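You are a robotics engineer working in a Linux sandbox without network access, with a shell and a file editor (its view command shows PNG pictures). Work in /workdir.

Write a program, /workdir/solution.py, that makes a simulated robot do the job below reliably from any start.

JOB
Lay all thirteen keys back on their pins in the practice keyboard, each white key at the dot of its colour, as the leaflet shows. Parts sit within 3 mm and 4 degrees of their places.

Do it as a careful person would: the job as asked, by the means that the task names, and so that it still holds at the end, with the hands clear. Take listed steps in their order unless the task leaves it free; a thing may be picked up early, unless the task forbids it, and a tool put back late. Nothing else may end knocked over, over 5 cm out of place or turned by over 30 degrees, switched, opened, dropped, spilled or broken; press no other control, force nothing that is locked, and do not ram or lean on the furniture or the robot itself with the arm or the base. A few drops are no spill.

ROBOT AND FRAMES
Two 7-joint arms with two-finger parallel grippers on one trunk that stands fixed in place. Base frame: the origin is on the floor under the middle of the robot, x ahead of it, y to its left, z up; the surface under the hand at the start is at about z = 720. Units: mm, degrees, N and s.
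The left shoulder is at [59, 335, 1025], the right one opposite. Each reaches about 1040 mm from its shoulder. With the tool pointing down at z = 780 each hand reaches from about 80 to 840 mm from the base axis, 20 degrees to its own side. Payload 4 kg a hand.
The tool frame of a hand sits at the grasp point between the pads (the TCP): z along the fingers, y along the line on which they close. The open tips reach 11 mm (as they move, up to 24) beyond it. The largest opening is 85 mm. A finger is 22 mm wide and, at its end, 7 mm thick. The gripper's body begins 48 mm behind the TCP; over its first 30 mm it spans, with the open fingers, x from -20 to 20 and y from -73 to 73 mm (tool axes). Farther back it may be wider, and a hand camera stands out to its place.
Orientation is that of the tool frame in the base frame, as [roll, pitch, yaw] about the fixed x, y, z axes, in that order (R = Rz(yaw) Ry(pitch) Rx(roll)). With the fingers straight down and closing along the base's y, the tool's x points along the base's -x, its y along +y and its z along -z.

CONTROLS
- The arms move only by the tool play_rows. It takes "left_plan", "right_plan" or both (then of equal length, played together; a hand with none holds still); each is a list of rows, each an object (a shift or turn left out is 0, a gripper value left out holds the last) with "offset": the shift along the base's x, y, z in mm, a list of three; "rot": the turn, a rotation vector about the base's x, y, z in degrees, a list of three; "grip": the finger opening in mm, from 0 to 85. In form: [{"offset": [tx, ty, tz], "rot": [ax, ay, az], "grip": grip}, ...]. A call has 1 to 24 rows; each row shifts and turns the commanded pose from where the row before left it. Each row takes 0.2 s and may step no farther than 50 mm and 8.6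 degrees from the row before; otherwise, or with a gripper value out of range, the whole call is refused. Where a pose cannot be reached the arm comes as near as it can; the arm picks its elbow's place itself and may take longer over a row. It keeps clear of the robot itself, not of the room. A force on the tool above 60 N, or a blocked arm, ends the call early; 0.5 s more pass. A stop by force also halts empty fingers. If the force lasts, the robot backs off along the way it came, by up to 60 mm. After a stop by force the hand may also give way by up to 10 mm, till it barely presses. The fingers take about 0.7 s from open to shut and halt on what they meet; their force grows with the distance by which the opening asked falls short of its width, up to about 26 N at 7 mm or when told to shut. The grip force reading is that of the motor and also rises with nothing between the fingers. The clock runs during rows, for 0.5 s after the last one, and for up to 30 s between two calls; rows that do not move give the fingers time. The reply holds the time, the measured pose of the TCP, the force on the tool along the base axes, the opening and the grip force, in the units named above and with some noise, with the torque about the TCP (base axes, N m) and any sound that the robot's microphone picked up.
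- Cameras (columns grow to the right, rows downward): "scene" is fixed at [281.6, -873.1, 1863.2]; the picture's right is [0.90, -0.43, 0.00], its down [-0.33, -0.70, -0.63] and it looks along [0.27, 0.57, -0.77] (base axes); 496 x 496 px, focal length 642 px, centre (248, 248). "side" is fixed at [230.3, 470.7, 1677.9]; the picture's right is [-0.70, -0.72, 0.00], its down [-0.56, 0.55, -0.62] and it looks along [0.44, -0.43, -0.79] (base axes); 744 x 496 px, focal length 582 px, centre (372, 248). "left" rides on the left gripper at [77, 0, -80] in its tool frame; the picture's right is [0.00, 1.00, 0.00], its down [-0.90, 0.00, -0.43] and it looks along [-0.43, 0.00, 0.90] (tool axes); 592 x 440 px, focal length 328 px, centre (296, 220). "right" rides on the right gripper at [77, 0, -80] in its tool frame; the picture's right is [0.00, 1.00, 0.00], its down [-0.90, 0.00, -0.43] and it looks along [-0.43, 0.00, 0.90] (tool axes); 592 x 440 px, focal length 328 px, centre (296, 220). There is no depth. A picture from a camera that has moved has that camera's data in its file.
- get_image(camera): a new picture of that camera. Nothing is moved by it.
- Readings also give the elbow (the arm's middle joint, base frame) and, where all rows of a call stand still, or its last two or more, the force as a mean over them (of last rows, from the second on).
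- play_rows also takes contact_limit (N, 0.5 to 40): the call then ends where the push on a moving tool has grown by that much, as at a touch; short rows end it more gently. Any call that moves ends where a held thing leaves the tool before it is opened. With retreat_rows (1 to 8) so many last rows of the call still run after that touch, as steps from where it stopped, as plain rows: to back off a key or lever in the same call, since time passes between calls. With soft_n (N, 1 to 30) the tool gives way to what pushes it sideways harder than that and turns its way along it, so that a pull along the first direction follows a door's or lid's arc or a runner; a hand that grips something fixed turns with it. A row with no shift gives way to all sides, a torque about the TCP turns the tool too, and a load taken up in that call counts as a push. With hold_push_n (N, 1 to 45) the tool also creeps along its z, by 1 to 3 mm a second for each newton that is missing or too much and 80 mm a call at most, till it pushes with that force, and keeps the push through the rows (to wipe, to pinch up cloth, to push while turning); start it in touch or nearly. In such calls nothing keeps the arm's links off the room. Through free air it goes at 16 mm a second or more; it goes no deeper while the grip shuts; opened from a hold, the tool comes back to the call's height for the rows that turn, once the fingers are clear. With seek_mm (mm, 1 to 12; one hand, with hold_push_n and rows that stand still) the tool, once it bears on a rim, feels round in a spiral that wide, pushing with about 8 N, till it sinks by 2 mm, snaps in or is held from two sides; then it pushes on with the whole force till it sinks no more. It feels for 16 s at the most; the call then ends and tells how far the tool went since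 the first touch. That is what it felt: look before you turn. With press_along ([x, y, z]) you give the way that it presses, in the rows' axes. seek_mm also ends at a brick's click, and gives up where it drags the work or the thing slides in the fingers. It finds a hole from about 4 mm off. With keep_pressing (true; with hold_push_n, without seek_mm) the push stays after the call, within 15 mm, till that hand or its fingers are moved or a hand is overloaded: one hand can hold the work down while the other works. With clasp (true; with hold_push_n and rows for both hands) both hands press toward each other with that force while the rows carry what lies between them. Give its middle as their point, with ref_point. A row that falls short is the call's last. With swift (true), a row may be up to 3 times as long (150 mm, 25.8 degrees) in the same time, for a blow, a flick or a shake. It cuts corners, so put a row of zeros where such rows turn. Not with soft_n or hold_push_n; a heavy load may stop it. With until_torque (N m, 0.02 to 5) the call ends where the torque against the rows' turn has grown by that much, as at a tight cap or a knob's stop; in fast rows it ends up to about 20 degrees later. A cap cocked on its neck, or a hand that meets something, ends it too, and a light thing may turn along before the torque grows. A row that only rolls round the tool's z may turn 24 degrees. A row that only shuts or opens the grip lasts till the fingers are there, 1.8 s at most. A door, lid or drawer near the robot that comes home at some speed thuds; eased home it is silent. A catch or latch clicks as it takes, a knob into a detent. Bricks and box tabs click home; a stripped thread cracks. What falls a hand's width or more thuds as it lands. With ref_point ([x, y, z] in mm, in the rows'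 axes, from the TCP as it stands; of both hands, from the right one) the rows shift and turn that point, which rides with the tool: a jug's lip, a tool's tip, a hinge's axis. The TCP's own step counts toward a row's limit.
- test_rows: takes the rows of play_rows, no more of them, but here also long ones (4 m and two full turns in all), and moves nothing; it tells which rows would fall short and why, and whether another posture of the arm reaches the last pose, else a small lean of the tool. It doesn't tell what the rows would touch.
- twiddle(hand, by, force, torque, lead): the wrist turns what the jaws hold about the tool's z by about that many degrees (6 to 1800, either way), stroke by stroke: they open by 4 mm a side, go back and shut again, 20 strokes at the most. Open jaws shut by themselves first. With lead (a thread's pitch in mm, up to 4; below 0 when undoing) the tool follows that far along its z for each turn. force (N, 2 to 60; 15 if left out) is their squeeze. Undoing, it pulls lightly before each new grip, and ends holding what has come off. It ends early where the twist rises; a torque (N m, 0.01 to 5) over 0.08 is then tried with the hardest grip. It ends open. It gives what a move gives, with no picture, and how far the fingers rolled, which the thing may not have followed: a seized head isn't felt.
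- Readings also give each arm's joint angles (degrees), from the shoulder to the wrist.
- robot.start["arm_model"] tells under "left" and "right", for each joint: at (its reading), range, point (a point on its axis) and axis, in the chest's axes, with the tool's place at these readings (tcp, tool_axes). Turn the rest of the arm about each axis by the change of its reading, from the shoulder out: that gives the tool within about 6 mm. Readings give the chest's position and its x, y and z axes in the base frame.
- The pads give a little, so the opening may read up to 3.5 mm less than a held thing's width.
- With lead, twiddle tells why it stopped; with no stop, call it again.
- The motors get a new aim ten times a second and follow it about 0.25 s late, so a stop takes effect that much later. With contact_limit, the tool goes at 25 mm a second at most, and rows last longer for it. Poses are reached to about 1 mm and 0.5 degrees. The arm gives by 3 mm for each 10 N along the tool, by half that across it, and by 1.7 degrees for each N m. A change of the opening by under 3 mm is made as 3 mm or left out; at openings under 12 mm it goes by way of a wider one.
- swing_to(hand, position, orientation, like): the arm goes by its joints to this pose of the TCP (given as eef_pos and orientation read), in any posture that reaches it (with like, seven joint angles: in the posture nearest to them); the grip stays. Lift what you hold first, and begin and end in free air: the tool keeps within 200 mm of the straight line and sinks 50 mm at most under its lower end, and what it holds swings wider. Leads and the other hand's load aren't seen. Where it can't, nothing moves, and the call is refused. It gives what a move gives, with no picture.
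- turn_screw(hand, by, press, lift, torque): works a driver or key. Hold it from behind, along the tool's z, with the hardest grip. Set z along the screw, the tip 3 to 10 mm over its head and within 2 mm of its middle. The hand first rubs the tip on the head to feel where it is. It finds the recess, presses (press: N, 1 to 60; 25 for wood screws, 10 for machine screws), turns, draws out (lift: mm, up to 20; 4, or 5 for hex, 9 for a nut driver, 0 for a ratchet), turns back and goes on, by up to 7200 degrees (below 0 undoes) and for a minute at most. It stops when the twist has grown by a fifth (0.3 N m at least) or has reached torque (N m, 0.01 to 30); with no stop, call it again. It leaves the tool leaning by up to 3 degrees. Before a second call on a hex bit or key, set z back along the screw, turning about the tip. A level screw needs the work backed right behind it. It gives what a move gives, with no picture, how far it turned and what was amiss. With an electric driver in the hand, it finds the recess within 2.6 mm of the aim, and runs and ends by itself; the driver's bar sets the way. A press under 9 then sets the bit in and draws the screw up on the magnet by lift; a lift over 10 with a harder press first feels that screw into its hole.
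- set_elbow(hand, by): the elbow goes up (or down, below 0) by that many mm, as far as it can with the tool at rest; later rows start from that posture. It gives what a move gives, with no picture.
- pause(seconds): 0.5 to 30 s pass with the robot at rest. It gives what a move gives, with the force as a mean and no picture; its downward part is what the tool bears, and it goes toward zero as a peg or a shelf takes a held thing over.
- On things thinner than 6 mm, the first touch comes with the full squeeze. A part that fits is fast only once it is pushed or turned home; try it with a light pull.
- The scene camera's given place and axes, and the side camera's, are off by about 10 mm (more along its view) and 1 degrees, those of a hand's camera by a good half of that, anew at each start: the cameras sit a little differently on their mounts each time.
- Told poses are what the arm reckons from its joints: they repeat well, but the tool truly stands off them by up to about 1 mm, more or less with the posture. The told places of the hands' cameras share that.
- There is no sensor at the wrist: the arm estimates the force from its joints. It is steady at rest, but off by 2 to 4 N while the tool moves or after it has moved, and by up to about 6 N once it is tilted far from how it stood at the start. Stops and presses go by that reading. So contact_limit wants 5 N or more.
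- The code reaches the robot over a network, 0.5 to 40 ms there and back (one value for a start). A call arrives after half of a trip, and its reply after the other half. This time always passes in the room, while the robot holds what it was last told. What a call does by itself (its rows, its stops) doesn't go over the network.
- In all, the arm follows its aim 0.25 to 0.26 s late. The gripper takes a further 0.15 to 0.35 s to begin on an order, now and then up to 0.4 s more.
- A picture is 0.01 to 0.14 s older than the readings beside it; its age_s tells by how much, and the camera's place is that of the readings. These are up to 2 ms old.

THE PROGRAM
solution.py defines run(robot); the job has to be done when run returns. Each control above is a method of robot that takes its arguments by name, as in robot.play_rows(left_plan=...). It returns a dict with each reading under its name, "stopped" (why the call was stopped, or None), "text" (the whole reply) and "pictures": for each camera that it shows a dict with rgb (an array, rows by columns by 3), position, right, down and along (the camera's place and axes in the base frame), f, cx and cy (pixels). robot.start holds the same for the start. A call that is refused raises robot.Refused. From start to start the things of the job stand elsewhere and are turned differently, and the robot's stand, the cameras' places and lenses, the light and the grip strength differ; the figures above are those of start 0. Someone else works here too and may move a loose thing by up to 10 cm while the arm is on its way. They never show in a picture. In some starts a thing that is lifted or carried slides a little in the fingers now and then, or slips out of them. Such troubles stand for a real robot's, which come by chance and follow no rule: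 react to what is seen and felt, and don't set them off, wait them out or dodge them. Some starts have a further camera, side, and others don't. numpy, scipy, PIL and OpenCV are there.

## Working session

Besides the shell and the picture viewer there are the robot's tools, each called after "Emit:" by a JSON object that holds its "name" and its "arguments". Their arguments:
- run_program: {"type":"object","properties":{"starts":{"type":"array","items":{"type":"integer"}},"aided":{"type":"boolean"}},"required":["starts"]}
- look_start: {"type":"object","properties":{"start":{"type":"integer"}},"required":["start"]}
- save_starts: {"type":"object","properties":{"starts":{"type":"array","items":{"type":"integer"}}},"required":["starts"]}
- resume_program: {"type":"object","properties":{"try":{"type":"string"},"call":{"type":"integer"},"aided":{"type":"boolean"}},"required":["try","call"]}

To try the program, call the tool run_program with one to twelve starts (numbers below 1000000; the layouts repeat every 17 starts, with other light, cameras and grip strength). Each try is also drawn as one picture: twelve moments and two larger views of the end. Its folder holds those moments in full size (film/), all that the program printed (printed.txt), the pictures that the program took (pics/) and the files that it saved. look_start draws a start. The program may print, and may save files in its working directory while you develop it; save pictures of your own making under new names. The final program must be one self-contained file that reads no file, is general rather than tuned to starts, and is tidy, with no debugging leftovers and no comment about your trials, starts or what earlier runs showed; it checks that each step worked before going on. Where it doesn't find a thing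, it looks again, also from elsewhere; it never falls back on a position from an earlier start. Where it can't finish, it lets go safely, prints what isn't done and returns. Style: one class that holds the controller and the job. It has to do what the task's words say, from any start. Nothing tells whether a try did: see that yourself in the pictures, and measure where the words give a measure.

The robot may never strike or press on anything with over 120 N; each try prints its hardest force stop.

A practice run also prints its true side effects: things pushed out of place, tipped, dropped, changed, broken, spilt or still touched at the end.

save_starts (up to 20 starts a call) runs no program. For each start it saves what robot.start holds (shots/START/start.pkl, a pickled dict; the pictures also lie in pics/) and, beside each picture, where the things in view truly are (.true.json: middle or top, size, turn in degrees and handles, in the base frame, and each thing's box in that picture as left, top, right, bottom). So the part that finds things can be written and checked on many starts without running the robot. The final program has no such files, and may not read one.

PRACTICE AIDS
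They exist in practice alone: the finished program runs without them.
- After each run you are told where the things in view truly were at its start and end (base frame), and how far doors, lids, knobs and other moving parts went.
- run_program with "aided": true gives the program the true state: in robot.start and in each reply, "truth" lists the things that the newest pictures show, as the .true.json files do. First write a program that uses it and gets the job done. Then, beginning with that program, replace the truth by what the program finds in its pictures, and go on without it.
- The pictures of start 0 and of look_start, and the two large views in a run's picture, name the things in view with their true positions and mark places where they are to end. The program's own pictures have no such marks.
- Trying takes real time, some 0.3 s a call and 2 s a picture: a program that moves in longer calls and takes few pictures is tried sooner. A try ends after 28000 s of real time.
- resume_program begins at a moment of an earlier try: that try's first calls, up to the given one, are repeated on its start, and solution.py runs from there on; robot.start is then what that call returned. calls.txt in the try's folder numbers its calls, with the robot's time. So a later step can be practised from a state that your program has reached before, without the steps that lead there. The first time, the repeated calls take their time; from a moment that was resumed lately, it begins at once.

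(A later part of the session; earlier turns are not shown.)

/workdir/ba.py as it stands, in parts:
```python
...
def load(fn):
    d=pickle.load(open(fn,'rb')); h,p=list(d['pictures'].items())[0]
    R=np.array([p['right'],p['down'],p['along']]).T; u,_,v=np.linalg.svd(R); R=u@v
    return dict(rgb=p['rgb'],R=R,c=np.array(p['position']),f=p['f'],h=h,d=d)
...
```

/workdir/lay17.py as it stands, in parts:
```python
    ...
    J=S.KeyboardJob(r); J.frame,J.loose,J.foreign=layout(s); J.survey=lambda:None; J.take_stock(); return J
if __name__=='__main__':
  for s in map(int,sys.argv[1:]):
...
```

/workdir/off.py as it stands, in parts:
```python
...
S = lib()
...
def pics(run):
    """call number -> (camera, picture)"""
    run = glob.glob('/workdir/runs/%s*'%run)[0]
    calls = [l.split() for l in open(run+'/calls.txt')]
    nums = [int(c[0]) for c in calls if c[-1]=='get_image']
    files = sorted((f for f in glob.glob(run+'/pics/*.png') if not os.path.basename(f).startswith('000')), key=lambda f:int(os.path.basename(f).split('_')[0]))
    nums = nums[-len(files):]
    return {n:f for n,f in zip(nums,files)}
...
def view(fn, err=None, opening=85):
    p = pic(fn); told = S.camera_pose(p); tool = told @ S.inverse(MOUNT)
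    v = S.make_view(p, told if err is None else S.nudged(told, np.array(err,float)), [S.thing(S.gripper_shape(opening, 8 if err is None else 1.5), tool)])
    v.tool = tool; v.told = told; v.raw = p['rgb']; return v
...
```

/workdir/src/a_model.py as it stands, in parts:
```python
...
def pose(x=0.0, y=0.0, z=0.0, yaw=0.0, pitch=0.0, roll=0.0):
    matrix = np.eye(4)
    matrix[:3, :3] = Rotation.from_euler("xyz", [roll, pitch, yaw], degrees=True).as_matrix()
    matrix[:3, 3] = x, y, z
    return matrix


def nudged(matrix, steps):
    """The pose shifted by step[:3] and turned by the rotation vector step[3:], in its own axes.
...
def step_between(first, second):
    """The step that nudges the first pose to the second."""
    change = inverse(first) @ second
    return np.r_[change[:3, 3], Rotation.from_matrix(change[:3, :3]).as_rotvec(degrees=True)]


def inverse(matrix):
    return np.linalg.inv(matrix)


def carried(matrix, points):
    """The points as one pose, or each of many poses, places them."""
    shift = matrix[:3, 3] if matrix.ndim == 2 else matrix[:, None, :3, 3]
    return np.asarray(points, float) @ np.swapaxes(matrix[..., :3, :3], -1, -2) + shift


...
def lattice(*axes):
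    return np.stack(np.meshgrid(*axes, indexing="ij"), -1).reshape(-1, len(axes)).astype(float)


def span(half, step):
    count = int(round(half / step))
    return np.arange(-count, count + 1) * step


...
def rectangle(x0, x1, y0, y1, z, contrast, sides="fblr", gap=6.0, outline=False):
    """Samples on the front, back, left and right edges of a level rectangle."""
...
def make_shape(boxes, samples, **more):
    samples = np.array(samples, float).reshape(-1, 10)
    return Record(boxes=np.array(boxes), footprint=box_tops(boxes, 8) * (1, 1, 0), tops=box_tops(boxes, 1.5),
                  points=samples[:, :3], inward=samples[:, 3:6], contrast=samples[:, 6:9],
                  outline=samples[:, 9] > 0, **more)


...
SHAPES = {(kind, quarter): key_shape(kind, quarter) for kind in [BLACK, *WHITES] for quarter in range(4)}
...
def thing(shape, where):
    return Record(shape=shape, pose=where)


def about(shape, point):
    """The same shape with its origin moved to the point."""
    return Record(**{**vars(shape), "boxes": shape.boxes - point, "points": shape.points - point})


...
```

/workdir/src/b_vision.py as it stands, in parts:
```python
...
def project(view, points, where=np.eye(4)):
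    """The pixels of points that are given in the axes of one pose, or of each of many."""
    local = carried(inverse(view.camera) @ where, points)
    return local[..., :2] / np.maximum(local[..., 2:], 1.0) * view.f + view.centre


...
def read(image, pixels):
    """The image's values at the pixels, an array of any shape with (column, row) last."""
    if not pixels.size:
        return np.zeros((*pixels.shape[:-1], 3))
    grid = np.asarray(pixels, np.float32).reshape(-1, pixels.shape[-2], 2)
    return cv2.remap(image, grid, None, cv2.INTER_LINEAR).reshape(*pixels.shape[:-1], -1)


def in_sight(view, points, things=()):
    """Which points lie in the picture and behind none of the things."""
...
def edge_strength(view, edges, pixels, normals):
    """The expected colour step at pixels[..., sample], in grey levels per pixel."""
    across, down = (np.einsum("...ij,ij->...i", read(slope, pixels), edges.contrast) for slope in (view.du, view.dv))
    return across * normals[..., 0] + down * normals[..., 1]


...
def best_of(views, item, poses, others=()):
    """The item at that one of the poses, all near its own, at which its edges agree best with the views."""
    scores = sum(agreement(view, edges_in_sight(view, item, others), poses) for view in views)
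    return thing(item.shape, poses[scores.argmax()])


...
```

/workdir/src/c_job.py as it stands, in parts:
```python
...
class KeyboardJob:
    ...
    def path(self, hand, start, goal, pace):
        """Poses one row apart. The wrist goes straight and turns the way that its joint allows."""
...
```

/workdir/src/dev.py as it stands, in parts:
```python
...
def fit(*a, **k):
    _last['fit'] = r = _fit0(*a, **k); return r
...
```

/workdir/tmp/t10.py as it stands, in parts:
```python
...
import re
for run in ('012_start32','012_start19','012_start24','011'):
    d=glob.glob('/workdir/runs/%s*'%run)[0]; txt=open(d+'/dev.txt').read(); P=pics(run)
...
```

```bash
cd /workdir && grep -n "" runs/013_start37/dev.txt | sed -n 131,215p | cut -c1-250
```

```text
131:#258 t453 check_hold(right, view258) -> True s=0.91 n=55 w=11.9 F=[-0.5, 0.2, 0.7] <14.2 -0.6 25.9|-179.9 -26.5 0.5>
132:#258 t453 frame_in(view258, <668.1 -135.2 720.0|0.0 0.0 -1.4>) -> <668.3 -133.6 720.2|0.0 0.0 -1.6> s=0.91 n=171
133:#261 t456 check_hold(right, view261) -> True s=0.99 n=55 w=11.9 F=[-3.5, -0.5, 3.3] <11.9 -0.6 29.0|-180.0 -29.4 0.5>
134:#261 t456 on_pins(6, <714.6 -131.8 763.0|-0.4 2.8 -1.4>) -> True 
135:#261 t456 lower_onto_pins(right, 6) -> True 
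136:#265 t463 frame_in(view265, <668.3 -133.6 720.0|0.0 0.0 -1.6>) -> <668.4 -135.7 720.0|0.0 0.0 -1.4> s=0.89 n=479
137:#265 t463 sits(view265, 6) -> True s=0.67 n=88 [-0.01  0.18 -0.04 -0.24  0.02 -0.38]
138:#265 t463 inspect([6]) -> True 
139:#265 t463 lay(black/0<751.5 66.5 720.0|0.0 -0.0 -4.4> s=1.00 n=76, plan(right c=18.6 tip=[23.  0.  8.] 180.0 -30.0 0.0>)) -> True 
140:#265 t463 next_action() -> [lay{'place': 7} G/0<683.3 174.4 720.0|-0.0 -0.0 -7.9> s=1.00 n=115 plan(left c=21.1 tip=[48.  0.  9.] 180.0 -35.0 0.0>)] 
141:#268 t473 swing(right, <396.1 -438.9 1003.1|180.0 -10.0 -15.0>) -> True 
142:#276 t486 check_hold(left, view276) -> True s=1.00 n=42 w=11.9 F=[-1.4, -0.9, 0.9] <35.2 0.2 28.7|180.0 -35.0 0.0>
143:#276 t486 take(G/0<682.1 174.7 720.0|0.0 -0.0 -7.8> s=1.00 n=115, plan(left c=21.1 tip=[48.  0.  9.] 180.0 -35.0 0.0>)) -> True s=1.00 n=42 w=11.9 q=[20.6, 53.9, 7.9, 95.6, 10.1, -3.8, -20.2]
144:#278 t488 check_hold(left, view278) -> False s=0.40 n=55 w=11.9 F=[-0.9, -0.9, -0.3] <35.2 0.2 28.7|180.0 -35.0 0.0>
145:#280 t491 check_hold(left, view280) -> True s=0.95 n=42 w=11.9 F=[-0.7, -1.7, 0.5] <35.3 0.1 28.7|-180.0 -35.0 0.0>
146:#280 t491 frame_in(view280, <668.4 -135.7 720.0|0.0 0.0 -1.4>) -> <666.3 -135.7 719.9|-0.0 0.0 -0.9> s=0.93 n=161
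147:#283 t495 check_hold(left, view283) -> True s=1.00 n=42 w=11.9 F=[-0.5, -1.4, 0.7] <35.3 0.2 28.7|-180.0 -35.0 -0.2>
148:#283 t495 on_pins(7, <692.0 -146.7 762.1|-0.1 -0.3 -0.6>) -> True 
149:#283 t495 lower_onto_pins(left, 7) -> True 
150:#287 t501 frame_in(view287, <666.3 -135.7 720.0|0.0 0.0 -0.9>) -> <667.0 -135.9 720.0|-0.0 0.0 -0.6> s=0.90 n=497
151:#287 t501 sits(view287, 7) -> True s=1.00 n=120 [ 0.5  -0.3   0.6   0.    0.06 -0.01]
152:#287 t501 inspect([7]) -> True 
153:#287 t501 lay(G/0<682.1 174.7 720.0|0.0 -0.0 -7.8> s=1.00 n=115, plan(left c=21.1 tip=[48.  0.  9.] 180.0 -35.0 0.0>)) -> True 
154:#287 t501 next_action() -> [lay{'place': 8} black/0<734.3 -322.5 720.0|0.0 -0.0 -4.9> s=1.00 n=79 plan(right c=20.2 tip=[55.  0.  7.] 180.0 -20.0 0.0>)] 
155:#296 t518 check_hold(right, view296) -> True s=1.00 n=27 w=11.9 F=[-1.3, 0.6, 0.3] <46.7 -0.3 28.6|-180.0 -20.0 0.2>
156:#296 t518 take(black/0<732.7 -321.0 720.0|0.0 -0.0 -5.0> s=1.00 n=79, plan(right c=20.2 tip=[55.  0.  7.] 180.0 -20.0 0.0>)) -> True s=1.00 n=27 w=11.9 q=[1.1, 60.4, -0.4, 67.4, 5.0, 32.4, -9.8]
157:   STOP #297 stopped in row 4 (right hand): the held thing left the tool; the commanded pose is now the
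158:#297 t520 move(right, <779.4 -325.1 830.6|180.0 -20.0 -4.9>) -> False at <778.9 -324.7 806.7|179.8 -20.0 -4.8> q=[0.9, 55.5, -0.8, 66.3, 4.7, 38.4, -9.3] F=[-0.8, 0.2, 1.7]
159:#297 t520 lower_onto_pins(right, 8) -> False 
160:#297 t520 lay(black/0<732.7 -321.0 720.0|0.0 -0.0 -5.0> s=1.00 n=79, plan(right c=20.2 tip=[55.  0.  7.] 180.0 -20.0 0.0>)) -> False 
161:#299 t522 search_at([ 722.48 -319.41  720.  ]) -> None missing []; black/0(725,-321,-5) A/0(681,-283,-3) high C/0(642,-376,3) black/0(687,-520,-3) B/0(651,117,-1)
162:#299 t522 next_action() -> [lay{'place': 8} black/0<734.5 -321.5 720.0|-0.0 -0.0 -5.5> s=1.00 n=91 plan(right c=24.0 tip=[55.  0.  5.] 180.0 -10.0 0.0>)] 
163:#307 t539 check_hold(right, view307) -> True s=1.00 n=32 w=11.9 F=[1.0, 0.8, 0.9] <51.2 -0.4 28.6|-180.0 -10.1 0.1>
164:#307 t539 take(black/0<734.2 -320.2 720.0|-0.0 -0.0 -5.6> s=1.00 n=91, plan(right c=24.0 tip=[55.  0.  5.] 180.0 -10.0 0.0>)) -> True s=1.00 n=32 w=11.9 q=[0.3, 67.1, -1.1, 48.4, 2.6, 54.4, -7.6]
165:#309 t541 check_hold(right, view309) -> False s=0.51 n=45 w=11.9 F=[1.7, -0.7, -0.5] <51.2 -0.4 28.6|-180.0 -10.1 0.1>
166:#311 t544 check_hold(right, view311) -> True s=0.72 n=46 w=11.9 F=[0.2, -1.4, -0.1] <50.7 -0.4 29.0|-180.0 3.7 -0.1>
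167:#311 t544 frame_in(view311, <667.0 -135.9 720.0|-0.0 0.0 -0.6>) -> <668.1 -134.0 719.7|-0.0 0.1 -1.6> s=0.89 n=162
168:   STOP #313 stopped in row 4 (right hand): the force on the tool changed by as much as was asked; the 
169:#313 t548 move(right, <764.6 -160.6 789.7|-180.0 3.7 -1.7>) -> False at <763.1 -161.6 809.5|180.0 1.1 -1.7> q=[13.3, 81.5, 1.4, 2.6, -1.6, 97.0, -14.9] F=[1.2, -1.0, 1.0]
170:#314 t548 check_hold(right, view314) -> True s=0.79 n=44 w=11.9 F=[1.2, -1.0, 1.0] <51.7 -0.3 30.0|-180.0 4.0 0.0>
171:#314 t548 on_pins(8, <713.0 -160.0 776.6|-0.2 -2.9 -1.7>) -> False 
172:#316 t550 check_hold(right, view316) -> True s=0.86 n=48 w=11.9 F=[1.0, -2.1, -0.3] <50.6 -0.7 29.1|-180.0 7.2 0.7>
173:#317 t551 move(right, <763.7 -162.0 831.1|-180.0 7.2 -1.0>) -> False at <760.6 -162.5 834.3|179.9 0.9 -1.7> q=[13.4, 79.6, 5.9, 2.2, -6.0, 99.1, -14.9] F=[1.1, -2.1, -0.2]
174:#317 t551 lower_onto_pins(right, 8) -> False 
175:#319 t552 check_hold(right, view319) -> True s=0.74 n=47 w=11.9 F=[1.4, -1.0, -0.7] <50.9 -0.7 29.5|-180.0 7.1 0.8>
176:#320 t553 move(right, <764.3 -162.7 831.6|-180.0 7.1 -1.6>) -> False at <759.5 -163.1 836.8|180.0 1.1 -1.7> q=[13.3, 79.8, 6.0, 1.3, -6.2, 99.9, -14.8] F=[1.3, -0.9, -0.8]
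177:#321 t557 move(right, <784.8 -325.9 749.5|-180.0 7.1 -4.9>) -> False at <767.3 -219.4 804.7|-179.2 2.7 -2.2> q=[8.6, 82.2, 29.8, 1.0, -31.0, 99.5, -10.5] F=[1.6, 2.6, 1.5]
178:#323 t560 move(right, <767.3 -219.4 854.7|-179.2 2.7 -2.2>) -> False at <765.2 -223.3 829.1|-179.7 2.5 -2.6> q=[8.7, 79.9, 30.5, 2.1, -31.2, 100.8, -10.4] F=[0.0, -0.9, -0.5]
179:#325 t563 frame_in(view325, <668.1 -134.0 720.0|0.0 0.0 0.0>) -> <668.1 -134.9 720.0|-0.0 0.0 -1.4> s=0.89 n=511
180:#325 t563 locate_frame(right, [ 668.11 -134.02  720.  ]) -> True <668.1 -134.9 720.0|0.0 0.0 -1.4>
181:#325 t563 lay(black/0<734.2 -320.2 720.0|-0.0 -0.0 -5.6> s=1.00 n=91, plan(right c=24.0 tip=[55.  0.  5.] 180.0 -10.0 0.0>)) -> False 
182:   fallen [327, 329, 331]: black/0<719.5 -215.0 751.3|2.3 11.9 -2.8> s=1.00 n=88 -> black/0<713.3 -216.6 774.0|-0.1 16.7 -2.5> s=0.78 n=77 merit 0.78
183:#331 t577 search_at([ 707.8  -215.29  720.  ]) -> None missing []; A/0(679,-283,-3) high C/0(642,-376,3) black/0(687,-520,-3) B/0(651,117,-1) black/0(708,-216,-2)
184:#331 t577 next_action() -> [relay black/0<713.3 -216.6 774.0|-0.1 16.7 -2.5> s=0.78 n=77 plan(right c=17.8 tip=[23.  0.  6.] 180.0 -15.0 0.0>)] 
185:#339 t588 check_hold(right, view339) -> True s=0.94 n=55 w=11.9 F=[0.2, 0.5, 0.7] <17.1 -0.3 28.2|-180.0 -14.8 0.1>
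186:#339 t588 take(black/0<713.5 -215.8 773.9|-0.1 16.7 -2.6> s=0.78 n=77, plan(right c=17.8 tip=[23.  0.  6.] 180.0 -15.0 0.0>)) -> True s=0.94 n=55 w=11.9 q=[17.0, 69.3, 29.7, 36.3, -28.2, 80.3, -2.3]
187:#341 t590 check_hold(right, view341) -> False s=0.46 n=58 w=14.8 F=[-1.6, -0.7, -9.7] <17.1 -0.3 28.2|-180.0 -14.8 0.1>
188:   STOP #342 stopped in row 12 (right hand): the held thing left the tool; the commanded pose is now th
189:#342 t593 move(right, <730.7 -216.6 843.7|-180.0 -14.8 -2.7>) -> False at <729.7 -337.0 844.2|-179.7 -14.9 -52.6> q=[25.3, 59.8, 49.4, 62.8, -34.0, 62.0, -36.6] F=[1.3, -0.8, 0.4]
190:#344 t596 relay(black/0<713.5 -215.8 773.9|-0.1 16.7 -2.6> s=0.78 n=77, plan(right c=17.8 tip=[23.  0.  6.] 180.0 -15.0 0.0>)) -> True 
191:   fallen [346, 348, 350]: black/0<765.8 -175.5 750.2|-11.5 -0.9 -22.9> s=0.96 n=76 -> black/0<765.1 -175.8 751.3|-11.2 0.1 -22.4> s=0.59 n=79 merit 0.59
192:   fallen [346, 352, 354]: A/0<713.6 -243.1 768.7|-9.2 1.5 -22.5> s=0.95 n=99 -> A/0<714.6 -242.7 764.9|-9.9 0.2 -22.9> s=0.76 n=101 merit 0.50
193:   fallen [346, 356, 358]: A/0<731.7 -204.0 755.3|-8.3 -1.5 -23.8> s=0.89 n=112 -> A/0<730.1 -205.0 758.1|-8.8 0.1 -23.0> s=0.78 n=106 merit 0.38
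194:#358 t622 search_at([ 713.54 -315.32  720.  ]) -> None missing ['A', 'black']; high C/0(642,-376,3) black/0(687,-520,-3) B/0(651,117,-1)
195:   fallen [360, 362, 364]: black/0<764.8 -174.9 750.5|-8.7 -0.4 -22.7> s=1.00 n=79 -> black/0<764.3 -175.3 751.3|-10.5 0.2 -22.5> s=0.67 n=80 merit 0.67
196:   fallen [360, 366, 368]: high C/0<731.3 -207.7 767.2|4.2 8.4 -22.8> s=0.60 n=123 -> high C/0<727.7 -208.7 758.3|-5.7 0.0 -23.1> s=0.50 n=104 merit 0.12
197:#368 t642 search_at([ 715.2  -185.33  720.  ]) -> None missing ['A', 'high C']; black/0(687,-520,-3) B/0(651,117,-1) black/0(756,-169,-22)
198:   fallen [370, 372, 374]: A/2<753.4 -176.7 713.1|-3.2 -0.8 -22.0> s=0.63 n=115 -> A/2<749.6 -189.7 728.4|-8.4 -1.5 -22.3> s=0.33 n=109 merit 0.33
199:#374 t654 search_at([ 711.88 -445.31  720.  ]) -> None missing ['A']; black/0(687,-520,-3) high C/0(642,-376,3) B/0(651,117,-1) black/0(756,-169,-22)
200:   fallen [376, 378, 380]: A/0<714.9 -241.1 764.8|-8.0 -0.2 -23.0> s=0.98 n=103 -> A/0<714.4 -242.6 765.3|-9.7 -0.2 -22.9> s=0.73 n=102 merit 0.47
201:   fallen [376, 382, 384]: A/2<716.5 -233.6 734.5|1.2 11.0 -21.5> s=0.77 n=107 -> A/2<717.5 -231.5 738.5|18.8 12.1 -19.8> s=0.11 n=113 merit 0.11
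202:#384 t674 search_at([ 823.53 -316.72  720.  ]) -> None missing ['A']; black/0(687,-520,-3) high C/0(642,-376,3) B/0(651,117,-1) black/0(756,-169,-22)
203:#386 t677 search_at([ 603.55 -313.92  720.  ]) -> None missing ['A']; black/0(687,-520,-3) high C/0(641,-376,3) B/0(651,117,-1) black/0(756,-169,-22)
204:   fallen [388, 390, 392]: A/0<760.7 -174.2 712.0|-3.5 2.4 -21.2> s=0.76 n=97 -> A/0<746.1 -188.0 732.3|-7.7 0.5 -22.8> s=0.39 n=106 merit 0.33
205:#392 t693 search_at([ 666.82 -451.8   720.  ]) -> None missing ['A']; black/0(687,-520,-3) high C/0(641,-376,3) B/0(651,117,-1) black/0(756,-169,-22)
206:   fallen [395, 397, 399]: A/0<643.9 9.6 790.9|-8.8 8.0 83.2> s=0.59 n=103 -> A/0<641.1 7.9 752.7|2.8 3.3 82.8> s=0.27 n=109 merit 0.20
207:#399 t709 search_at([674.21 128.15 720.  ]) -> None missing ['A']; black/0(687,-520,-3) high C/0(641,-376,3) B/0(651,117,-1) black/0(756,-169,-22)
208:#401 t713 search_at([676.75 328.14 720.  ]) -> None missing ['A']; black/0(687,-520,-3) high C/0(641,-376,3) B/0(651,117,-1) black/0(756,-169,-22)
209:#403 t717 search_at([675.48 228.15 720.  ]) -> None missing ['A']; black/0(687,-520,-3) high C/0(641,-376,3) B/0(651,117,-1) black/0(756,-169,-22)
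210:#405 t721 search_at([678.28 448.13 720.  ]) -> None missing ['A']; black/0(687,-520,-3) high C/0(641,-376,3) B/0(651,117,-1) black/0(756,-169,-22)
211:   fallen [408, 410, 412]: A/0<732.8 -203.8 754.3|-8.0 -1.7 -24.1> s=0.86 n=113 -> A/0<730.1 -205.3 758.0|-8.7 0.1 -23.0> s=0.73 n=106 merit 0.33
212:   fallen [408, 414, 416]: A/0<715.2 -242.9 764.6|-9.5 -0.2 -23.2> s=0.76 n=115 -> A/0<714.9 -242.9 764.8|-9.9 0.1 -23.0> s=0.63 n=106 merit 0.37
213:   fallen [408, 418, 420]: A/2<751.6 -191.0 724.4|-3.0 -6.3 -27.3> s=0.74 n=113 -> A/2<734.5 -208.7 740.0|-32.8 -12.4 -26.9> s=-0.04 n=105 merit -0.04
214:#420 t749 search_at([ 668.1  -351.81  720.  ]) -> None missing ['A']; black/0(687,-520,-3) high C/0(641,-376,3) B/0(651,117,-1) black/0(756,-169,-22)
215:#422 t753 search_at([ 665.17 -581.79  720.  ]) -> None missing ['A']; black/0(687,-520,-3) high C/0(641,-376,3) B/0(651,117,-1) black/0(756,-169,-22)
```

```bash
cd /workdir && cat > tmp/v37.py <<'E'
import sys; sys.path.insert(0,'/workdir')
from off import *
P = pics('013_start37')
ns = [int(a) for a in sys.argv[1:]]
ims=[]
for n in ns:
    im = cv2.imread(P[n]); cv2.putText(im,str(n),(5,20),0,0.7,(0,255,255),2); ims.append(im)
while len(ims)%2: ims.append(ims[0]*0)
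cv2.imwrite('/workdir/tmp/o.png', np.vstack([np.hstack(ims[i:i+2]) for i in range(0,len(ims),2)]))
print(sorted(k for k in P if 295<k<345))
E
python3 tmp/v37.py 307 309 311 314 2>&1 | tail -3
```

```text
[296, 299, 301, 303, 307, 309, 311, 314, 316, 319, 325, 327, 329, 331, 333, 335, 339, 341]
```

View /workdir/tmp/o.png

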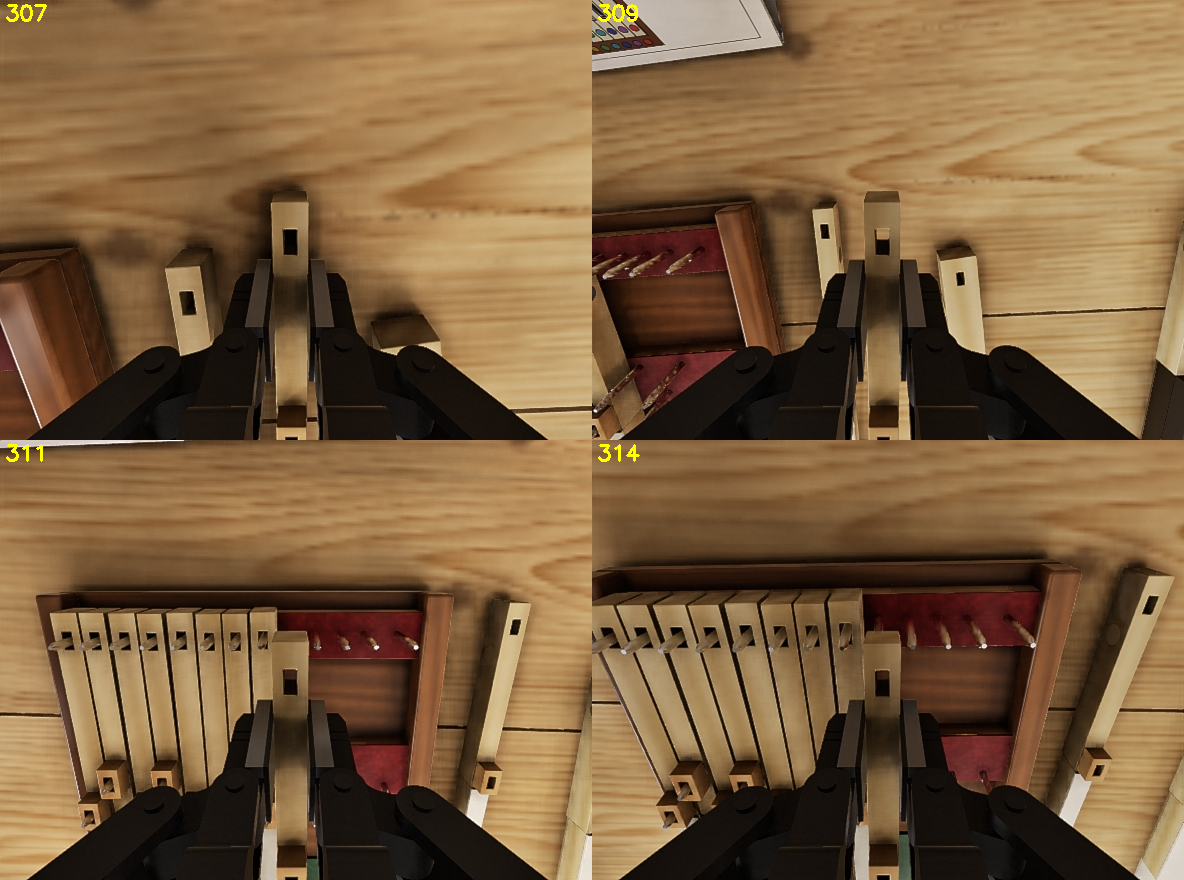

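```bash
cd /workdir
cat > tmp/holds.py <<'E'
"""dataset of held-key pictures"""
import sys, re; sys.path.insert(0,'/workdir')
from off import *
def P6(s):
    a = [float(x) for x in re.split('[ |]', s)]
    return S.pose(a[0],a[1],a[2],a[5],a[4],a[3])
def holds(run):
    P = pics(run); err = {}; out = []; cur = None; prev=None
    for l in open(glob.glob('/workdir/runs/%s*'%run)[0]+'/dev.txt'):
        m = re.search(r'calibrate\((\w+)\) -> True \[(.*?)\]', l)
        if m: err[m[1]] = [float(x) for x in m[2].split()]
        m = re.search(r'#(\d+) .*check_hold\((\w+), view(\d+)\) -> (\w+) s=(\S+) n=(\d+) w=(\S+) .*<(.*?)>', l)
        if m:
            prev = dict(n=int(m[3]), hand=m[2], ok=m[4]=='True', s=float(m[5]), w=float(m[7]), grasp=P6(m[8]), fn=P[int(m[3])], err=err[m[2]], run=run)
            if cur is not None: cur['looks'].append(prev)
        m = re.search(r'#(\d+) .* take\((.*?)/(\d)<.*-> True', l)
        if m and prev:
            if cur is not None and cur['looks'] and cur['looks'][-1] is prev: cur['looks'].pop()
            cur = dict(kind=m[2], quarter=int(m[3]), looks=[prev], run=run); out.append(cur)
    return out
RUNS = ['012_start19','012_start21','012_start24','012_start32','013_start35','013_start37','013_start39','013_start40','013_start43','013_start45','013_start47','013_start50']
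if __name__ == '__main__':
    ims=[]
    import random; random.seed(int(sys.argv[1]))
    H = [h for r in RUNS for h in holds(r) if len(h['looks'])>=3]
    print(len(H))
    for h in random.sample(H, 6):
        for lk in h['looks'][:4]:
            im = cv2.imread(lk['fn'])[60:, 226:366].copy(); cv2.putText(im,'%s %d'%(h['run'][-2:],lk['n']),(2,14),0,0.45,(0,255,255),1); ims.append(im)
        while len(ims)%4: ims.append(ims[0]*0)
    cv2.imwrite('/workdir/tmp/o.png', np.vstack([np.hstack(ims[i:i+12]) for i in range(0,len(ims),12)]))
E
python3 tmp/holds.py 1
```

```text
108
```

View /workdir/tmp/o.png

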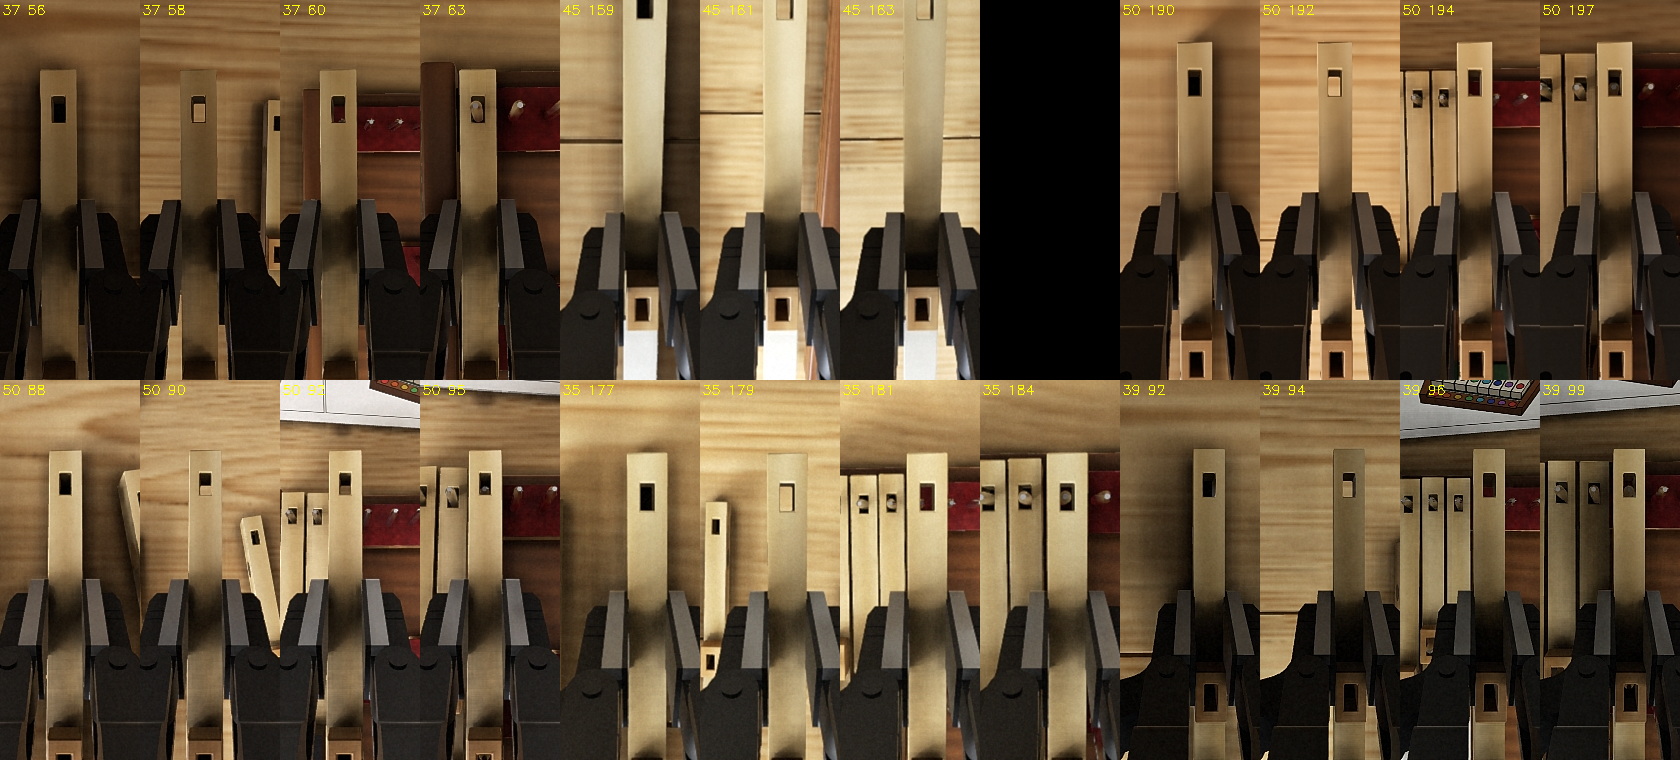

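```bash
cd /workdir && cat > tmp/t12.py <<'E'
import sys, time; sys.path.insert(0,'/workdir'); sys.path.insert(0,'/workdir/tmp')
from holds import *
from types import SimpleNamespace as Record
mode = sys.argv[1]
def edge_strength(view, edges, pixels, normals):
    step = S.read(view.du, pixels) * normals[..., :1] + S.read(view.dv, pixels) * normals[..., 1:]
    return np.where(edges.contrast.any(1), np.einsum("...ij,ij->...i", step, edges.contrast), np.linalg.norm(step, axis=-1) - 1.5)
S.edge_strength = edge_strength
def held_shape(shape):
    old = np.c_[shape.points, shape.inward, shape.contrast, shape.outline*0]
    if mode == 'old': return shape
    keep = np.linalg.norm(shape.points[:, :2], axis=1) < 6
    if mode in ('mix', 'mix2'): old[~keep, 6:9] = 0
    if mode == 'all': old[:, 6:9] = 0
    extra = []
    if shape.quarter == 0:
        extra = S.rectangle(-9, 9, -5.5, 5.5, 28, (0,0,0), 'fblr', gap=2.5)
        extra += S.rectangle(-9, 9, -5.5, 5.5, 18, S.DARK, 'b', gap=2.5)
    if mode == 'mix2':
        extra += S.rectangle(12, shape.tail, -5, 5, shape.height, (0,0,0), 'b', gap=2)
    return S.make_shape(shape.boxes, list(old)+extra)
def check(v, shape, heldpose, always=False):
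    pinch = S.carried(S.inverse(heldpose), (0, 0, S.FINGER_TIP - 6))
    before = S.thing(S.about(shape, pinch), v.tool @ heldpose @ S.pose(*pinch))
    seen = S.fit([v], before, (1.5, 0.7, 1, 0.2, 0.5, 0.5))
    slides = S.nudged(before.pose, S.lattice(S.span(20, 1), [-1, 0, 1], S.span(8, 2), [0], S.span(14, 2), [0]))
    slid = S.fit([v], S.best_of([v], before, slides), (2, 0.7, 2, 0.2, 2, 0.5))
    back = lambda r: S.inverse(v.tool) @ r.pose @ S.pose(*-pinch)
    return seen.score, back(seen), slid.score, back(slid)
rng = np.random.default_rng(0); res = []
H = [h for r in RUNS for h in holds(r) if len(h['looks'])>=3][::2]
for h in H:
    shape = held_shape(S.SHAPES[h['kind'], h['quarter']])
    lk = h['looks'][0]; v = view(lk['fn'], lk['err'], lk['w'])
    s0, ref, _, _ = check(v, shape, S.inverse(lk['grasp']))
    def errs(p):
        d = S.step_between(ref, p); m = S.carried(S.inverse(ref) @ p, [(0,0,0),(90,0,0)]) - [(0,0,0),(90,0,0)]
        return np.abs(m).max(0)
    for i, lk in enumerate(h['looks'][1:4]):
        v = view(lk['fn'], lk['err'], lk['w'])
        a, pa, b, pb = check(v, shape, ref)
        pinch = S.carried(S.inverse(ref), (0, 0, S.FINGER_TIP - 6))
        d = rng.uniform(-1,1,6)*(10,0,5,0,9,0)
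        wrong = ref @ S.pose(*pinch) @ S.nudged(np.eye(4), d) @ S.pose(*-pinch)
        c, pc, e, pe = check(v, shape, wrong)
        res.append(dict(id='%s#%d'%(h['run'][-2:], lk['n']), i=i, q=h['quarter'], s0=s0, a=a, ea=errs(pa), b=b, eb=errs(pb), c=c, ec=errs(pc), e=e, ee=errs(pe)))
pickle.dump(res, open('/workdir/tmp/t12_%s.pkl'%mode,'wb'))
for i in range(3):
    R = [r for r in res if r['i']==i]
    pc = lambda k, ps: np.percentile([r[k] for r in R], ps, axis=0)
    print(mode, 'look', i, len(R), 'same', pc('a',[0,5,50]), 'err', pc('ea',[90,100]).ravel(), '| gain', np.percentile([r['b']-r['a'] for r in R],[50,95,100]))
    print('      synthetic: kept', pc('c',[50,95,100]), 'slid', pc('e',[0,5,50]), 'err', pc('ee',[50,90,100]).ravel())
E
(python3 tmp/t12.py old; python3 tmp/t12.py all) > tmp/a.txt 2>&1 &
(python3 tmp/t12.py mix; python3 tmp/t12.py mix2) > tmp/b.txt 2>&1; wait; cat tmp/a.txt tmp/b.txt
```

```text
old look 0 54 same [-0.26 -0.09  0.27] err [0.6  0.4  0.74 1.21 0.71 1.65] | gain [0.07 0.45 0.8 ]
      synthetic: kept [0.04 0.59 0.73] slid [-0.29  0.15  0.44] err [ 3.24  0.43  7.2  14.01  1.24 21.86 22.48  1.63 31.7 ]
old look 1 54 same [-0.02  0.33  0.93] err [0.57 0.25 1.13 1.23 0.51 1.75] | gain [0.   0.41 0.71]
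      synthetic: kept [0.48 0.91 1.  ] slid [0.15 0.67 0.94] err [ 0.39  0.14  1.82  3.71  0.38  8.64 15.87  1.24 14.1 ]
old look 2 50 same [0.56 0.61 1.  ] err [0.67 0.22 1.2  1.11 0.47 1.75] | gain [0.   0.39 0.44]
      synthetic: kept [0.61 0.98 1.  ] slid [0.73 0.91 1.  ] err [ 0.38  0.11  1.55  2.96  0.32  8.06  5.95  0.56 18.86]
all look 0 54 same [0.55 0.68 0.85] err [0.62 0.33 0.99 1.49 1.02 1.73] | gain [0.01 0.24 0.34]
      synthetic: kept [0.58 0.86 0.9 ] slid [0.62 0.72 0.88] err [ 0.57  0.19  2.29  2.95  0.44  8.66  4.36  1.01 12.38]
all look 1 54 same [0.44 0.73 0.88] err [0.41 0.27 1.1  1.24 0.68 2.55] | gain [0.01 0.21 0.43]
      synthetic: kept [0.61 0.87 1.  ] slid [0.79 0.81 0.91] err [ 0.45  0.14  1.93  2.55  0.3   6.72 16.16  1.17 14.96]
all look 2 50 same [0.65 0.8  0.91] err [0.58 0.21 1.28 1.14 0.35 2.22] | gain [0.01 0.18 0.24]
      synthetic: kept [0.66 0.94 1.  ] slid [0.76 0.81 0.92] err [ 0.5   0.14  2.12  2.32  0.45  8.03  4.71  1.3  18.43]
mix look 0 54 same [0.45 0.61 0.85] err [0.61 0.32 0.97 1.49 0.96 1.73] | gain [0.01 0.29 0.34]
      synthetic: kept [0.54 0.86 0.89] slid [0.67 0.69 0.88] err [ 0.56  0.18  2.34  3.97  0.46  7.8  11.68  1.28 22.33]
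mix look 1 54 same [0.47 0.71 0.87] err [0.54 0.27 1.16 1.24 0.64 2.55] | gain [0.01 0.24 0.41]
      synthetic: kept [0.57 0.84 1.  ] slid [0.75 0.8  0.91] err [ 0.61  0.16  2.32  2.97  0.32  7.52 16.16  1.18 14.9 ]
mix look 2 50 same [0.57 0.71 0.9 ] err [0.63 0.2  1.29 1.22 0.34 2.23] | gain [0.   0.21 0.32]
      synthetic: kept [0.63 0.92 1.  ] slid [0.7  0.77 0.9 ] err [ 0.62  0.14  2.34  2.37  0.45  8.02  3.32  1.56 16.37]
mix2 look 0 54 same [0.48 0.6  0.86] err [1.12 0.32 1.48 1.63 0.93 2.27] | gain [0.01 0.32 0.38]
      synthetic: kept [0.54 0.85 0.89] slid [0.6  0.7  0.88] err [ 0.62  0.18  2.52  3.05  0.49  8.48 11.77  1.28 23.12]
mix2 look 1 54 same [0.44 0.67 0.88] err [0.62 0.28 1.51 1.44 0.64 2.39] | gain [0.   0.27 0.49]
      synthetic: kept [0.57 0.84 1.  ] slid [0.73 0.8  0.92] err [ 0.67  0.14  2.47  2.69  0.39  7.51 16.72  1.14 12.38]
mix2 look 2 50 same [0.6  0.72 0.9 ] err [0.66 0.21 1.11 1.21 0.35 1.83] | gain [0.01 0.22 0.29]
      synthetic: kept [0.59 0.95 1.  ] slid [0.66 0.77 0.91] err [ 0.87  0.15  2.42  2.8   0.45  9.32  3.36  1.57 16.4 ]
```

```bash
cd /workdir && cat > tmp/t13.py <<'E'
import sys, time; sys.path.insert(0,'/workdir'); sys.path.insert(0,'/workdir/tmp')
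from holds import *
def strip(v, shape, held):
    """log brightness along three lines on the key's top, as the reference pose places them"""
    xs = np.arange(shape.front, shape.tail + 1, 0.33)
    pts = S.lattice(np.array([-4, -3.5, 0, 3.5, 4.]), xs, [shape.height])[:, [1,0,2]].reshape(5, -1, 3)
    px = S.project(v, pts.reshape(-1,3), v.tool @ held).reshape(5,-1,2)
    return px
H = [h for r in RUNS for h in holds(r)]
out=[]
for h in H:
    shape = S.SHAPES[h['kind'], h['quarter']]
    lk = h['looks'][0]; v0 = view(lk['fn'], lk['err'], lk['w']); held = S.inverse(lk['grasp'])
    # points on the key's tops, without the see-through slot
    pts = np.vstack([S.lattice(np.arange(lo[0]+0.3, hi[0], 0.4), np.arange(lo[1]+1.2, hi[1]-1.1, 0.4), [hi[2]]) for lo, hi in shape.boxes])
    pts = pts[(np.abs(pts[:,0]-shape.guide) > 4) | (np.abs(pts[:,1]) > 1.9)]
    w = S.carried(v0.tool @ held, pts); w = w[S.in_sight(v0, w)]
    px = S.project(v0, w)
    def sig(v): return np.c_[S.read(v.du, px).sum(-1), S.read(v.dv, px).sum(-1)]
    a = sig(v0)
    for i, lk in enumerate(h['looks'][1:]):
        v = view(lk['fn'], lk['err'], lk['w'])
        sc = []
        for sh in range(-40, 41):
            b = np.c_[S.read(v.du, px+(0,sh)).sum(-1), S.read(v.dv, px+(0,sh)).sum(-1)]
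            f = lambda x: np.tanh(x[:,1]/25)
            sc.append((f(a)*f(b)).sum()/np.sqrt((f(a)**2).sum()*(f(b)**2).sum()))
        out.append((sc[40], max(sc), np.argmax(sc)-40, '%s#%d'%(h['run'][-2:], lk['n']), i, h['kind'], h['quarter'], S.carried(lk['grasp'],(0,0,23.5))[0], lk['fn'], h['looks'][0]['fn']))
out.sort(); print(len(out), np.percentile([o[0] for o in out],[5,10,25,50,75]))
for o in out[:60]: print('%.2f %.2f %3d %s look%d %s/%d x=%.0f'%o[:8], end=' | ')
pickle.dump(out, open('/workdir/tmp/t13.pkl','wb'))
E
python3 tmp/t13.py
```

```text
Traceback (most recent call last):
  File "/workdir/tmp/t13.py", line 13, in <module>
    lk = h['looks'][0]; v0 = view(lk['fn'], lk['err'], lk['w']); held = S.inverse(lk['grasp'])
         ~~~~~~~~~~^^^
IndexError: list index out of range
```

```bash
cd /workdir && grep -E "check_hold|take\(" runs/012_start19/dev.txt | head -6 | cut -c1-170; sed -i "s/^RUNS = .*/RUNS = ['013_start35','013_start37','013_start39','013_start40','013_start43','013_start45','013_start47','013_start50']/" tmp/holds.py; python3 tmp/t13.py
```

```text
#35 t76 take(low C/0<249.8 882.1 720.0|-0.0 -0.0 50.2> s=1.00 n=115, plan(left c=4.2 tip=[44.  0.  6.] 180.0 -15.0 0.0>)) -> True s=1.00 n=97 w=12.9 q=[-77.0, 52.9, -7.4,
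#38 t82 check_hold(left, view38) -> True s=1.00 n=53 w=12.9 F=[0.9, 0.2, -1.9] <37.7 0.2 28.2|-180.0 -15.2 -0.0>
#41 t86 check_hold(left, view41) -> True s=1.00 n=55 w=12.9 F=[0.3, -0.2, 1.4] <37.7 0.1 27.9|-180.0 -15.1 0.1>
#50 t104 take(black/0<96.0 916.0 720.0|-0.0 0.0 28.0> s=1.00 n=76, plan(left c=16.5 tip=[15.  0.  6.] 180.0 -15.0 0.0>)) -> True s=1.00 n=88 w=12.2 q=[-97.8, 53.9, -8.9, 
#53 t111 check_hold(left, view53) -> True s=0.76 n=57 w=12.2 F=[1.2, 0.6, -1.4] <9.3 0.1 26.9|-180.0 -14.8 0.3>
#56 t114 check_hold(left, view56) -> True s=0.93 n=57 w=12.2 F=[1.0, -1.8, -1.0] <9.2 0.1 26.8|-179.9 -14.8 0.3>
314 [0.72 0.77 0.82 0.87 0.91]
0.35 0.61  -3 43#92 look1 black/0 x=16 | 0.36 0.62  -3 43#95 look2 black/0 x=16 | 0.40 0.68  -4 35#84 look2 low C/0 x=-17 | 0.41 0.45   1 37#83 look2 black/0 x=23 | 0.43 0.47   1 37#80 look1 black/0 x=23 | 0.56 0.58  -1 37#341 look0 black/0 x=23 | 0.58 0.72  -3 43#173 look1 F/0 x=49 | 0.65 0.75  -2 35#341 look2 high C/0 x=48 | 0.65 0.65   0 39#94 look0 black/0 x=26 | 0.66 0.73  -2 35#338 look1 high C/0 x=48 | 0.67 0.73  -2 43#226 look2 G/0 x=48 | 0.67 0.67   0 45#104 look1 black/0 x=13 | 0.69 0.69   0 39#61 look2 black/0 x=9 | 0.69 0.69   0 45#107 look2 black/0 x=14 | 0.70 0.75  -2 43#223 look1 G/0 x=48 | 0.71 0.73   1 37#58 look0 low C/0 x=56 | 0.72 0.72   0 39#265 look0 high C/0 x=48 | 0.72 0.72   0 39#170 look0 G/0 x=47 | 0.73 0.73   0 40#297 look0 high C/0 x=49 | 0.73 0.73   0 43#130 look0 black/0 x=5 | 0.74 0.74   0 39#151 look0 black/0 x=19 | 0.75 0.75   0 40#185 look2 black/0 x=-47 | 0.75 0.78   1 40#199 look0 G/0 x=48 | 0.75 0.75   0 35#336 look0 high C/0 x=48 | 0.75 0.75   0 43#76 look2 low C/0 x=44 | 0.76 0.76   0 39#42 look2 low C/0 x=-16 | 0.76 0.76   0 45#88 look2 low C/0 x=-17 | 0.76 0.76   0 39#227 look0 black/0 x=27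 | 0.76 0.76   0 45#102 look0 black/0 x=14 | 0.76 0.76   0 39#58 look1 black/0 x=8 | 0.77 0.77   0 43#135 look2 black/0 x=4 | 0.77 0.77   0 40#136 look0 E/0 x=47 | 0.77 0.77   0 37#283 look2 G/0 x=49 | 0.77 0.77   0 39#56 look0 black/0 x=10 | 0.77 0.77   0 40#117 look0 black/0 x=27 | 0.77 0.77   0 39#75 look0 D/0 x=48 | 0.78 0.78   0 40#257 look0 black/0 x=27 | 0.78 0.78   1 40#58 look0 low C/0 x=44 | 0.78 0.78   0 40#97 look0 D/0 x=48 | 0.78 0.78   0 37#280 look1 G/0 x=49 | 0.78 0.78   0 40#182 look1 black/0 x=-47 | 0.78 0.78   0 37#1273 look3 black/0 x=35 | 0.79 0.79   0 43#71 look0 low C/0 x=44 | 0.79 0.79   0 35#149 look0 black/0 x=27 | 0.79 0.79   0 39#37 look0 low C/0 x=-16 | 0.79 0.79   0 40#219 look0 black/0 x=28 | 0.79 0.79   0 37#178 look1 F/3 x=41 | 0.79 0.79   0 37#278 look0 G/0 x=49 | 0.80 0.80   0 35#240 look0 G/0 x=47 | 0.80 0.80   1 35#179 look0 E/0 x=56 | 0.80 0.80   0 50#290 look0 high C/0 x=49 | 0.80 0.80   0 47#207 look0 G/0 x=48 | 0.80 0.83  -1 37#314 look2 black/0 x=50 | 0.80 0.86  -1 43#176 look2 F/0 x=49 | 0.80 0.80   0 40#180 look0 black/0 x=-47 | 0.80 0.80   0 39#189 look0 black/0 x=26 | 0.80 0.80   0 43#132 look1 black/0 x=4 | 0.81 0.83  -1 37#319 look4 black/0 x=48 | 0.81 0.81   0 39#246 look0 B/0 x=43 | 0.81 0.81   0 37#261 look2 black/0 x=23 | 
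```

```bash
cd /workdir && cat > tmp/t14.py <<'E'
import sys, time; sys.path.insert(0,'/workdir'); sys.path.insert(0,'/workdir/tmp')
from holds import *
out = pickle.load(open('/workdir/tmp/t13.pkl','rb')); D = {o[3]:o for o in out}
ims=[]
for k in sys.argv[1:]:
    o = D[k]; print(k, '%.2f %.2f %d'%o[:3])
    for fn in (o[9], o[8]):
        im = cv2.imread(fn)[40:, 246:346].copy(); cv2.putText(im,k if fn==o[8] else 'ref',(2,14),0,0.45,(0,255,255),1); ims.append(im)
    ims.append(ims[0][:,:8]*0)
cv2.imwrite('/workdir/tmp/o.png', np.hstack(ims))
E
python3 tmp/t14.py 37#142 43#92 35#84 37#80 43#173 35#338 43#223 39#94; grep -hE "view(87|88|89|90|92|95|168|169|171|173|176|219|221|223|226)\)" runs/013_start43/dev.txt | grep check_hold | cut -c1-150;  grep -hE "view(76|77|78|79|81|84|334|336|338|341)\)" runs/013_start35/dev.txt | grep check_hold | cut -c1-150; grep -hE "view(76|78|80|83)\)" runs/013_start37/dev.txt | grep check_hold | cut -c1-150
```

```text
37#142 0.89 0.89 0
43#92 0.35 0.61 -3
35#84 0.40 0.68 -4
37#80 0.43 0.47 1
43#173 0.58 0.72 -3
35#338 0.66 0.73 -2
43#223 0.70 0.75 -2
39#94 0.65 0.65 0
#88 t188 check_hold(left, view88) -> True s=0.70 n=58 w=12.0 F=[-2.5, 0.4, 0.4] <9.0 -0.6 27.9|180.0 -15.1 0.9>
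#90 t190 check_hold(left, view90) -> False s=0.34 n=59 w=12.0 F=[-1.7, 0.8, -0.8] <9.0 -0.6 27.9|180.0 -15.1 0.9>
#92 t194 check_hold(left, view92) -> True s=0.92 n=57 w=12.0 F=[-2.7, 1.0, -0.4] <9.4 -1.0 28.1|-180.0 -15.1 1.3>
#95 t197 check_hold(left, view95) -> True s=0.94 n=57 w=12.0 F=[-0.5, 1.2, 0.3] <9.4 -1.0 28.1|-180.0 -15.2 1.3>
#169 t316 check_hold(right, view169) -> True s=1.00 n=45 w=12.4 F=[0.1, -0.3, 2.2] <42.8 -0.5 28.6|-180.0 -14.9 -0.0>
#171 t318 check_hold(right, view171) -> True s=0.67 n=44 w=12.0 F=[-0.9, -0.9, -1.5] <42.8 -0.5 28.8|-180.0 -15.3 -0.2>
#173 t322 check_hold(right, view173) -> True s=0.90 n=42 w=12.0 F=[-1.5, 0.7, -1.3] <43.3 -0.4 27.9|-180.0 -15.1 0.0>
#176 t325 check_hold(right, view176) -> True s=0.92 n=43 w=12.0 F=[-3.8, 1.2, 2.5] <42.9 -0.4 27.6|-180.0 -15.0 0.0>
#219 t390 check_hold(left, view219) -> True s=0.93 n=39 w=12.0 F=[-1.4, 0.4, 1.7] <40.1 -0.6 28.4|-180.0 -19.8 1.0>
#221 t392 check_hold(left, view221) -> False s=0.48 n=52 w=12.0 F=[-1.9, 1.6, -1.3] <40.1 -0.6 28.4|-180.0 -19.8 1.0>
#223 t396 check_hold(left, view223) -> True s=1.00 n=40 w=12.0 F=[-1.8, 1.7, -0.8] <40.4 -0.9 27.7|-180.0 -19.7 1.4>
#226 t399 check_hold(left, view226) -> True s=1.00 n=40 w=12.0 F=[-1.5, 0.2, 0.2] <40.6 -0.9 27.0|-180.0 -19.5 1.4>
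#77 t166 check_hold(left, view77) -> True s=1.00 n=39 w=12.9 F=[0.1, -0.5, -0.2] <-22.4 -0.3 28.4|180.0 -15.0 0.1>
#79 t168 check_hold(left, view79) -> False s=0.60 n=39 w=12.9 F=[-0.2, -1.6, -0.5] <-22.4 -0.3 28.4|180.0 -15.0 0.1>
#81 t171 check_hold(left, view81) -> True s=1.00 n=40 w=12.9 F=[0.8, -1.1, -0.9] <-22.5 -0.4 28.0|180.0 -14.8 0.1>
#84 t175 check_hold(left, view84) -> True s=1.00 n=41 w=12.9 F=[0.5, -1.8, 2.8] <-23.3 -0.5 29.0|180.0 -15.1 0.0>
#334 t548 check_hold(right, view334) -> True s=1.00 n=46 w=22.1 F=[0.0, 0.6, 0.3] <42.0 0.8 28.4|180.0 -14.8 0.2>
#336 t550 check_hold(right, view336) -> False s=0.18 n=42 w=22.1 F=[0.0, 1.2, -0.8] <42.0 0.8 28.4|180.0 -14.8 0.2>
#338 t552 check_hold(right, view338) -> True s=0.90 n=48 w=22.1 F=[0.9, 0.5, -0.4] <42.5 0.8 29.4|-180.0 -13.8 0.2>
#341 t556 check_hold(right, view341) -> True s=1.00 n=48 w=22.1 F=[0.6, 0.4, 0.0] <42.7 0.7 29.1|-180.0 -13.0 0.3>
#80 t168 check_hold(left, view80) -> True s=0.88 n=55 w=11.9 F=[-0.7, -1.1, 0.0] <15.0 0.1 27.3|-180.0 -20.3 -0.2>
#83 t172 check_hold(left, view83) -> True s=0.92 n=55 w=11.9 F=[-0.7, -0.1, 0.9] <15.0 0.1 27.2|-180.0 -20.3 -0.3>
```

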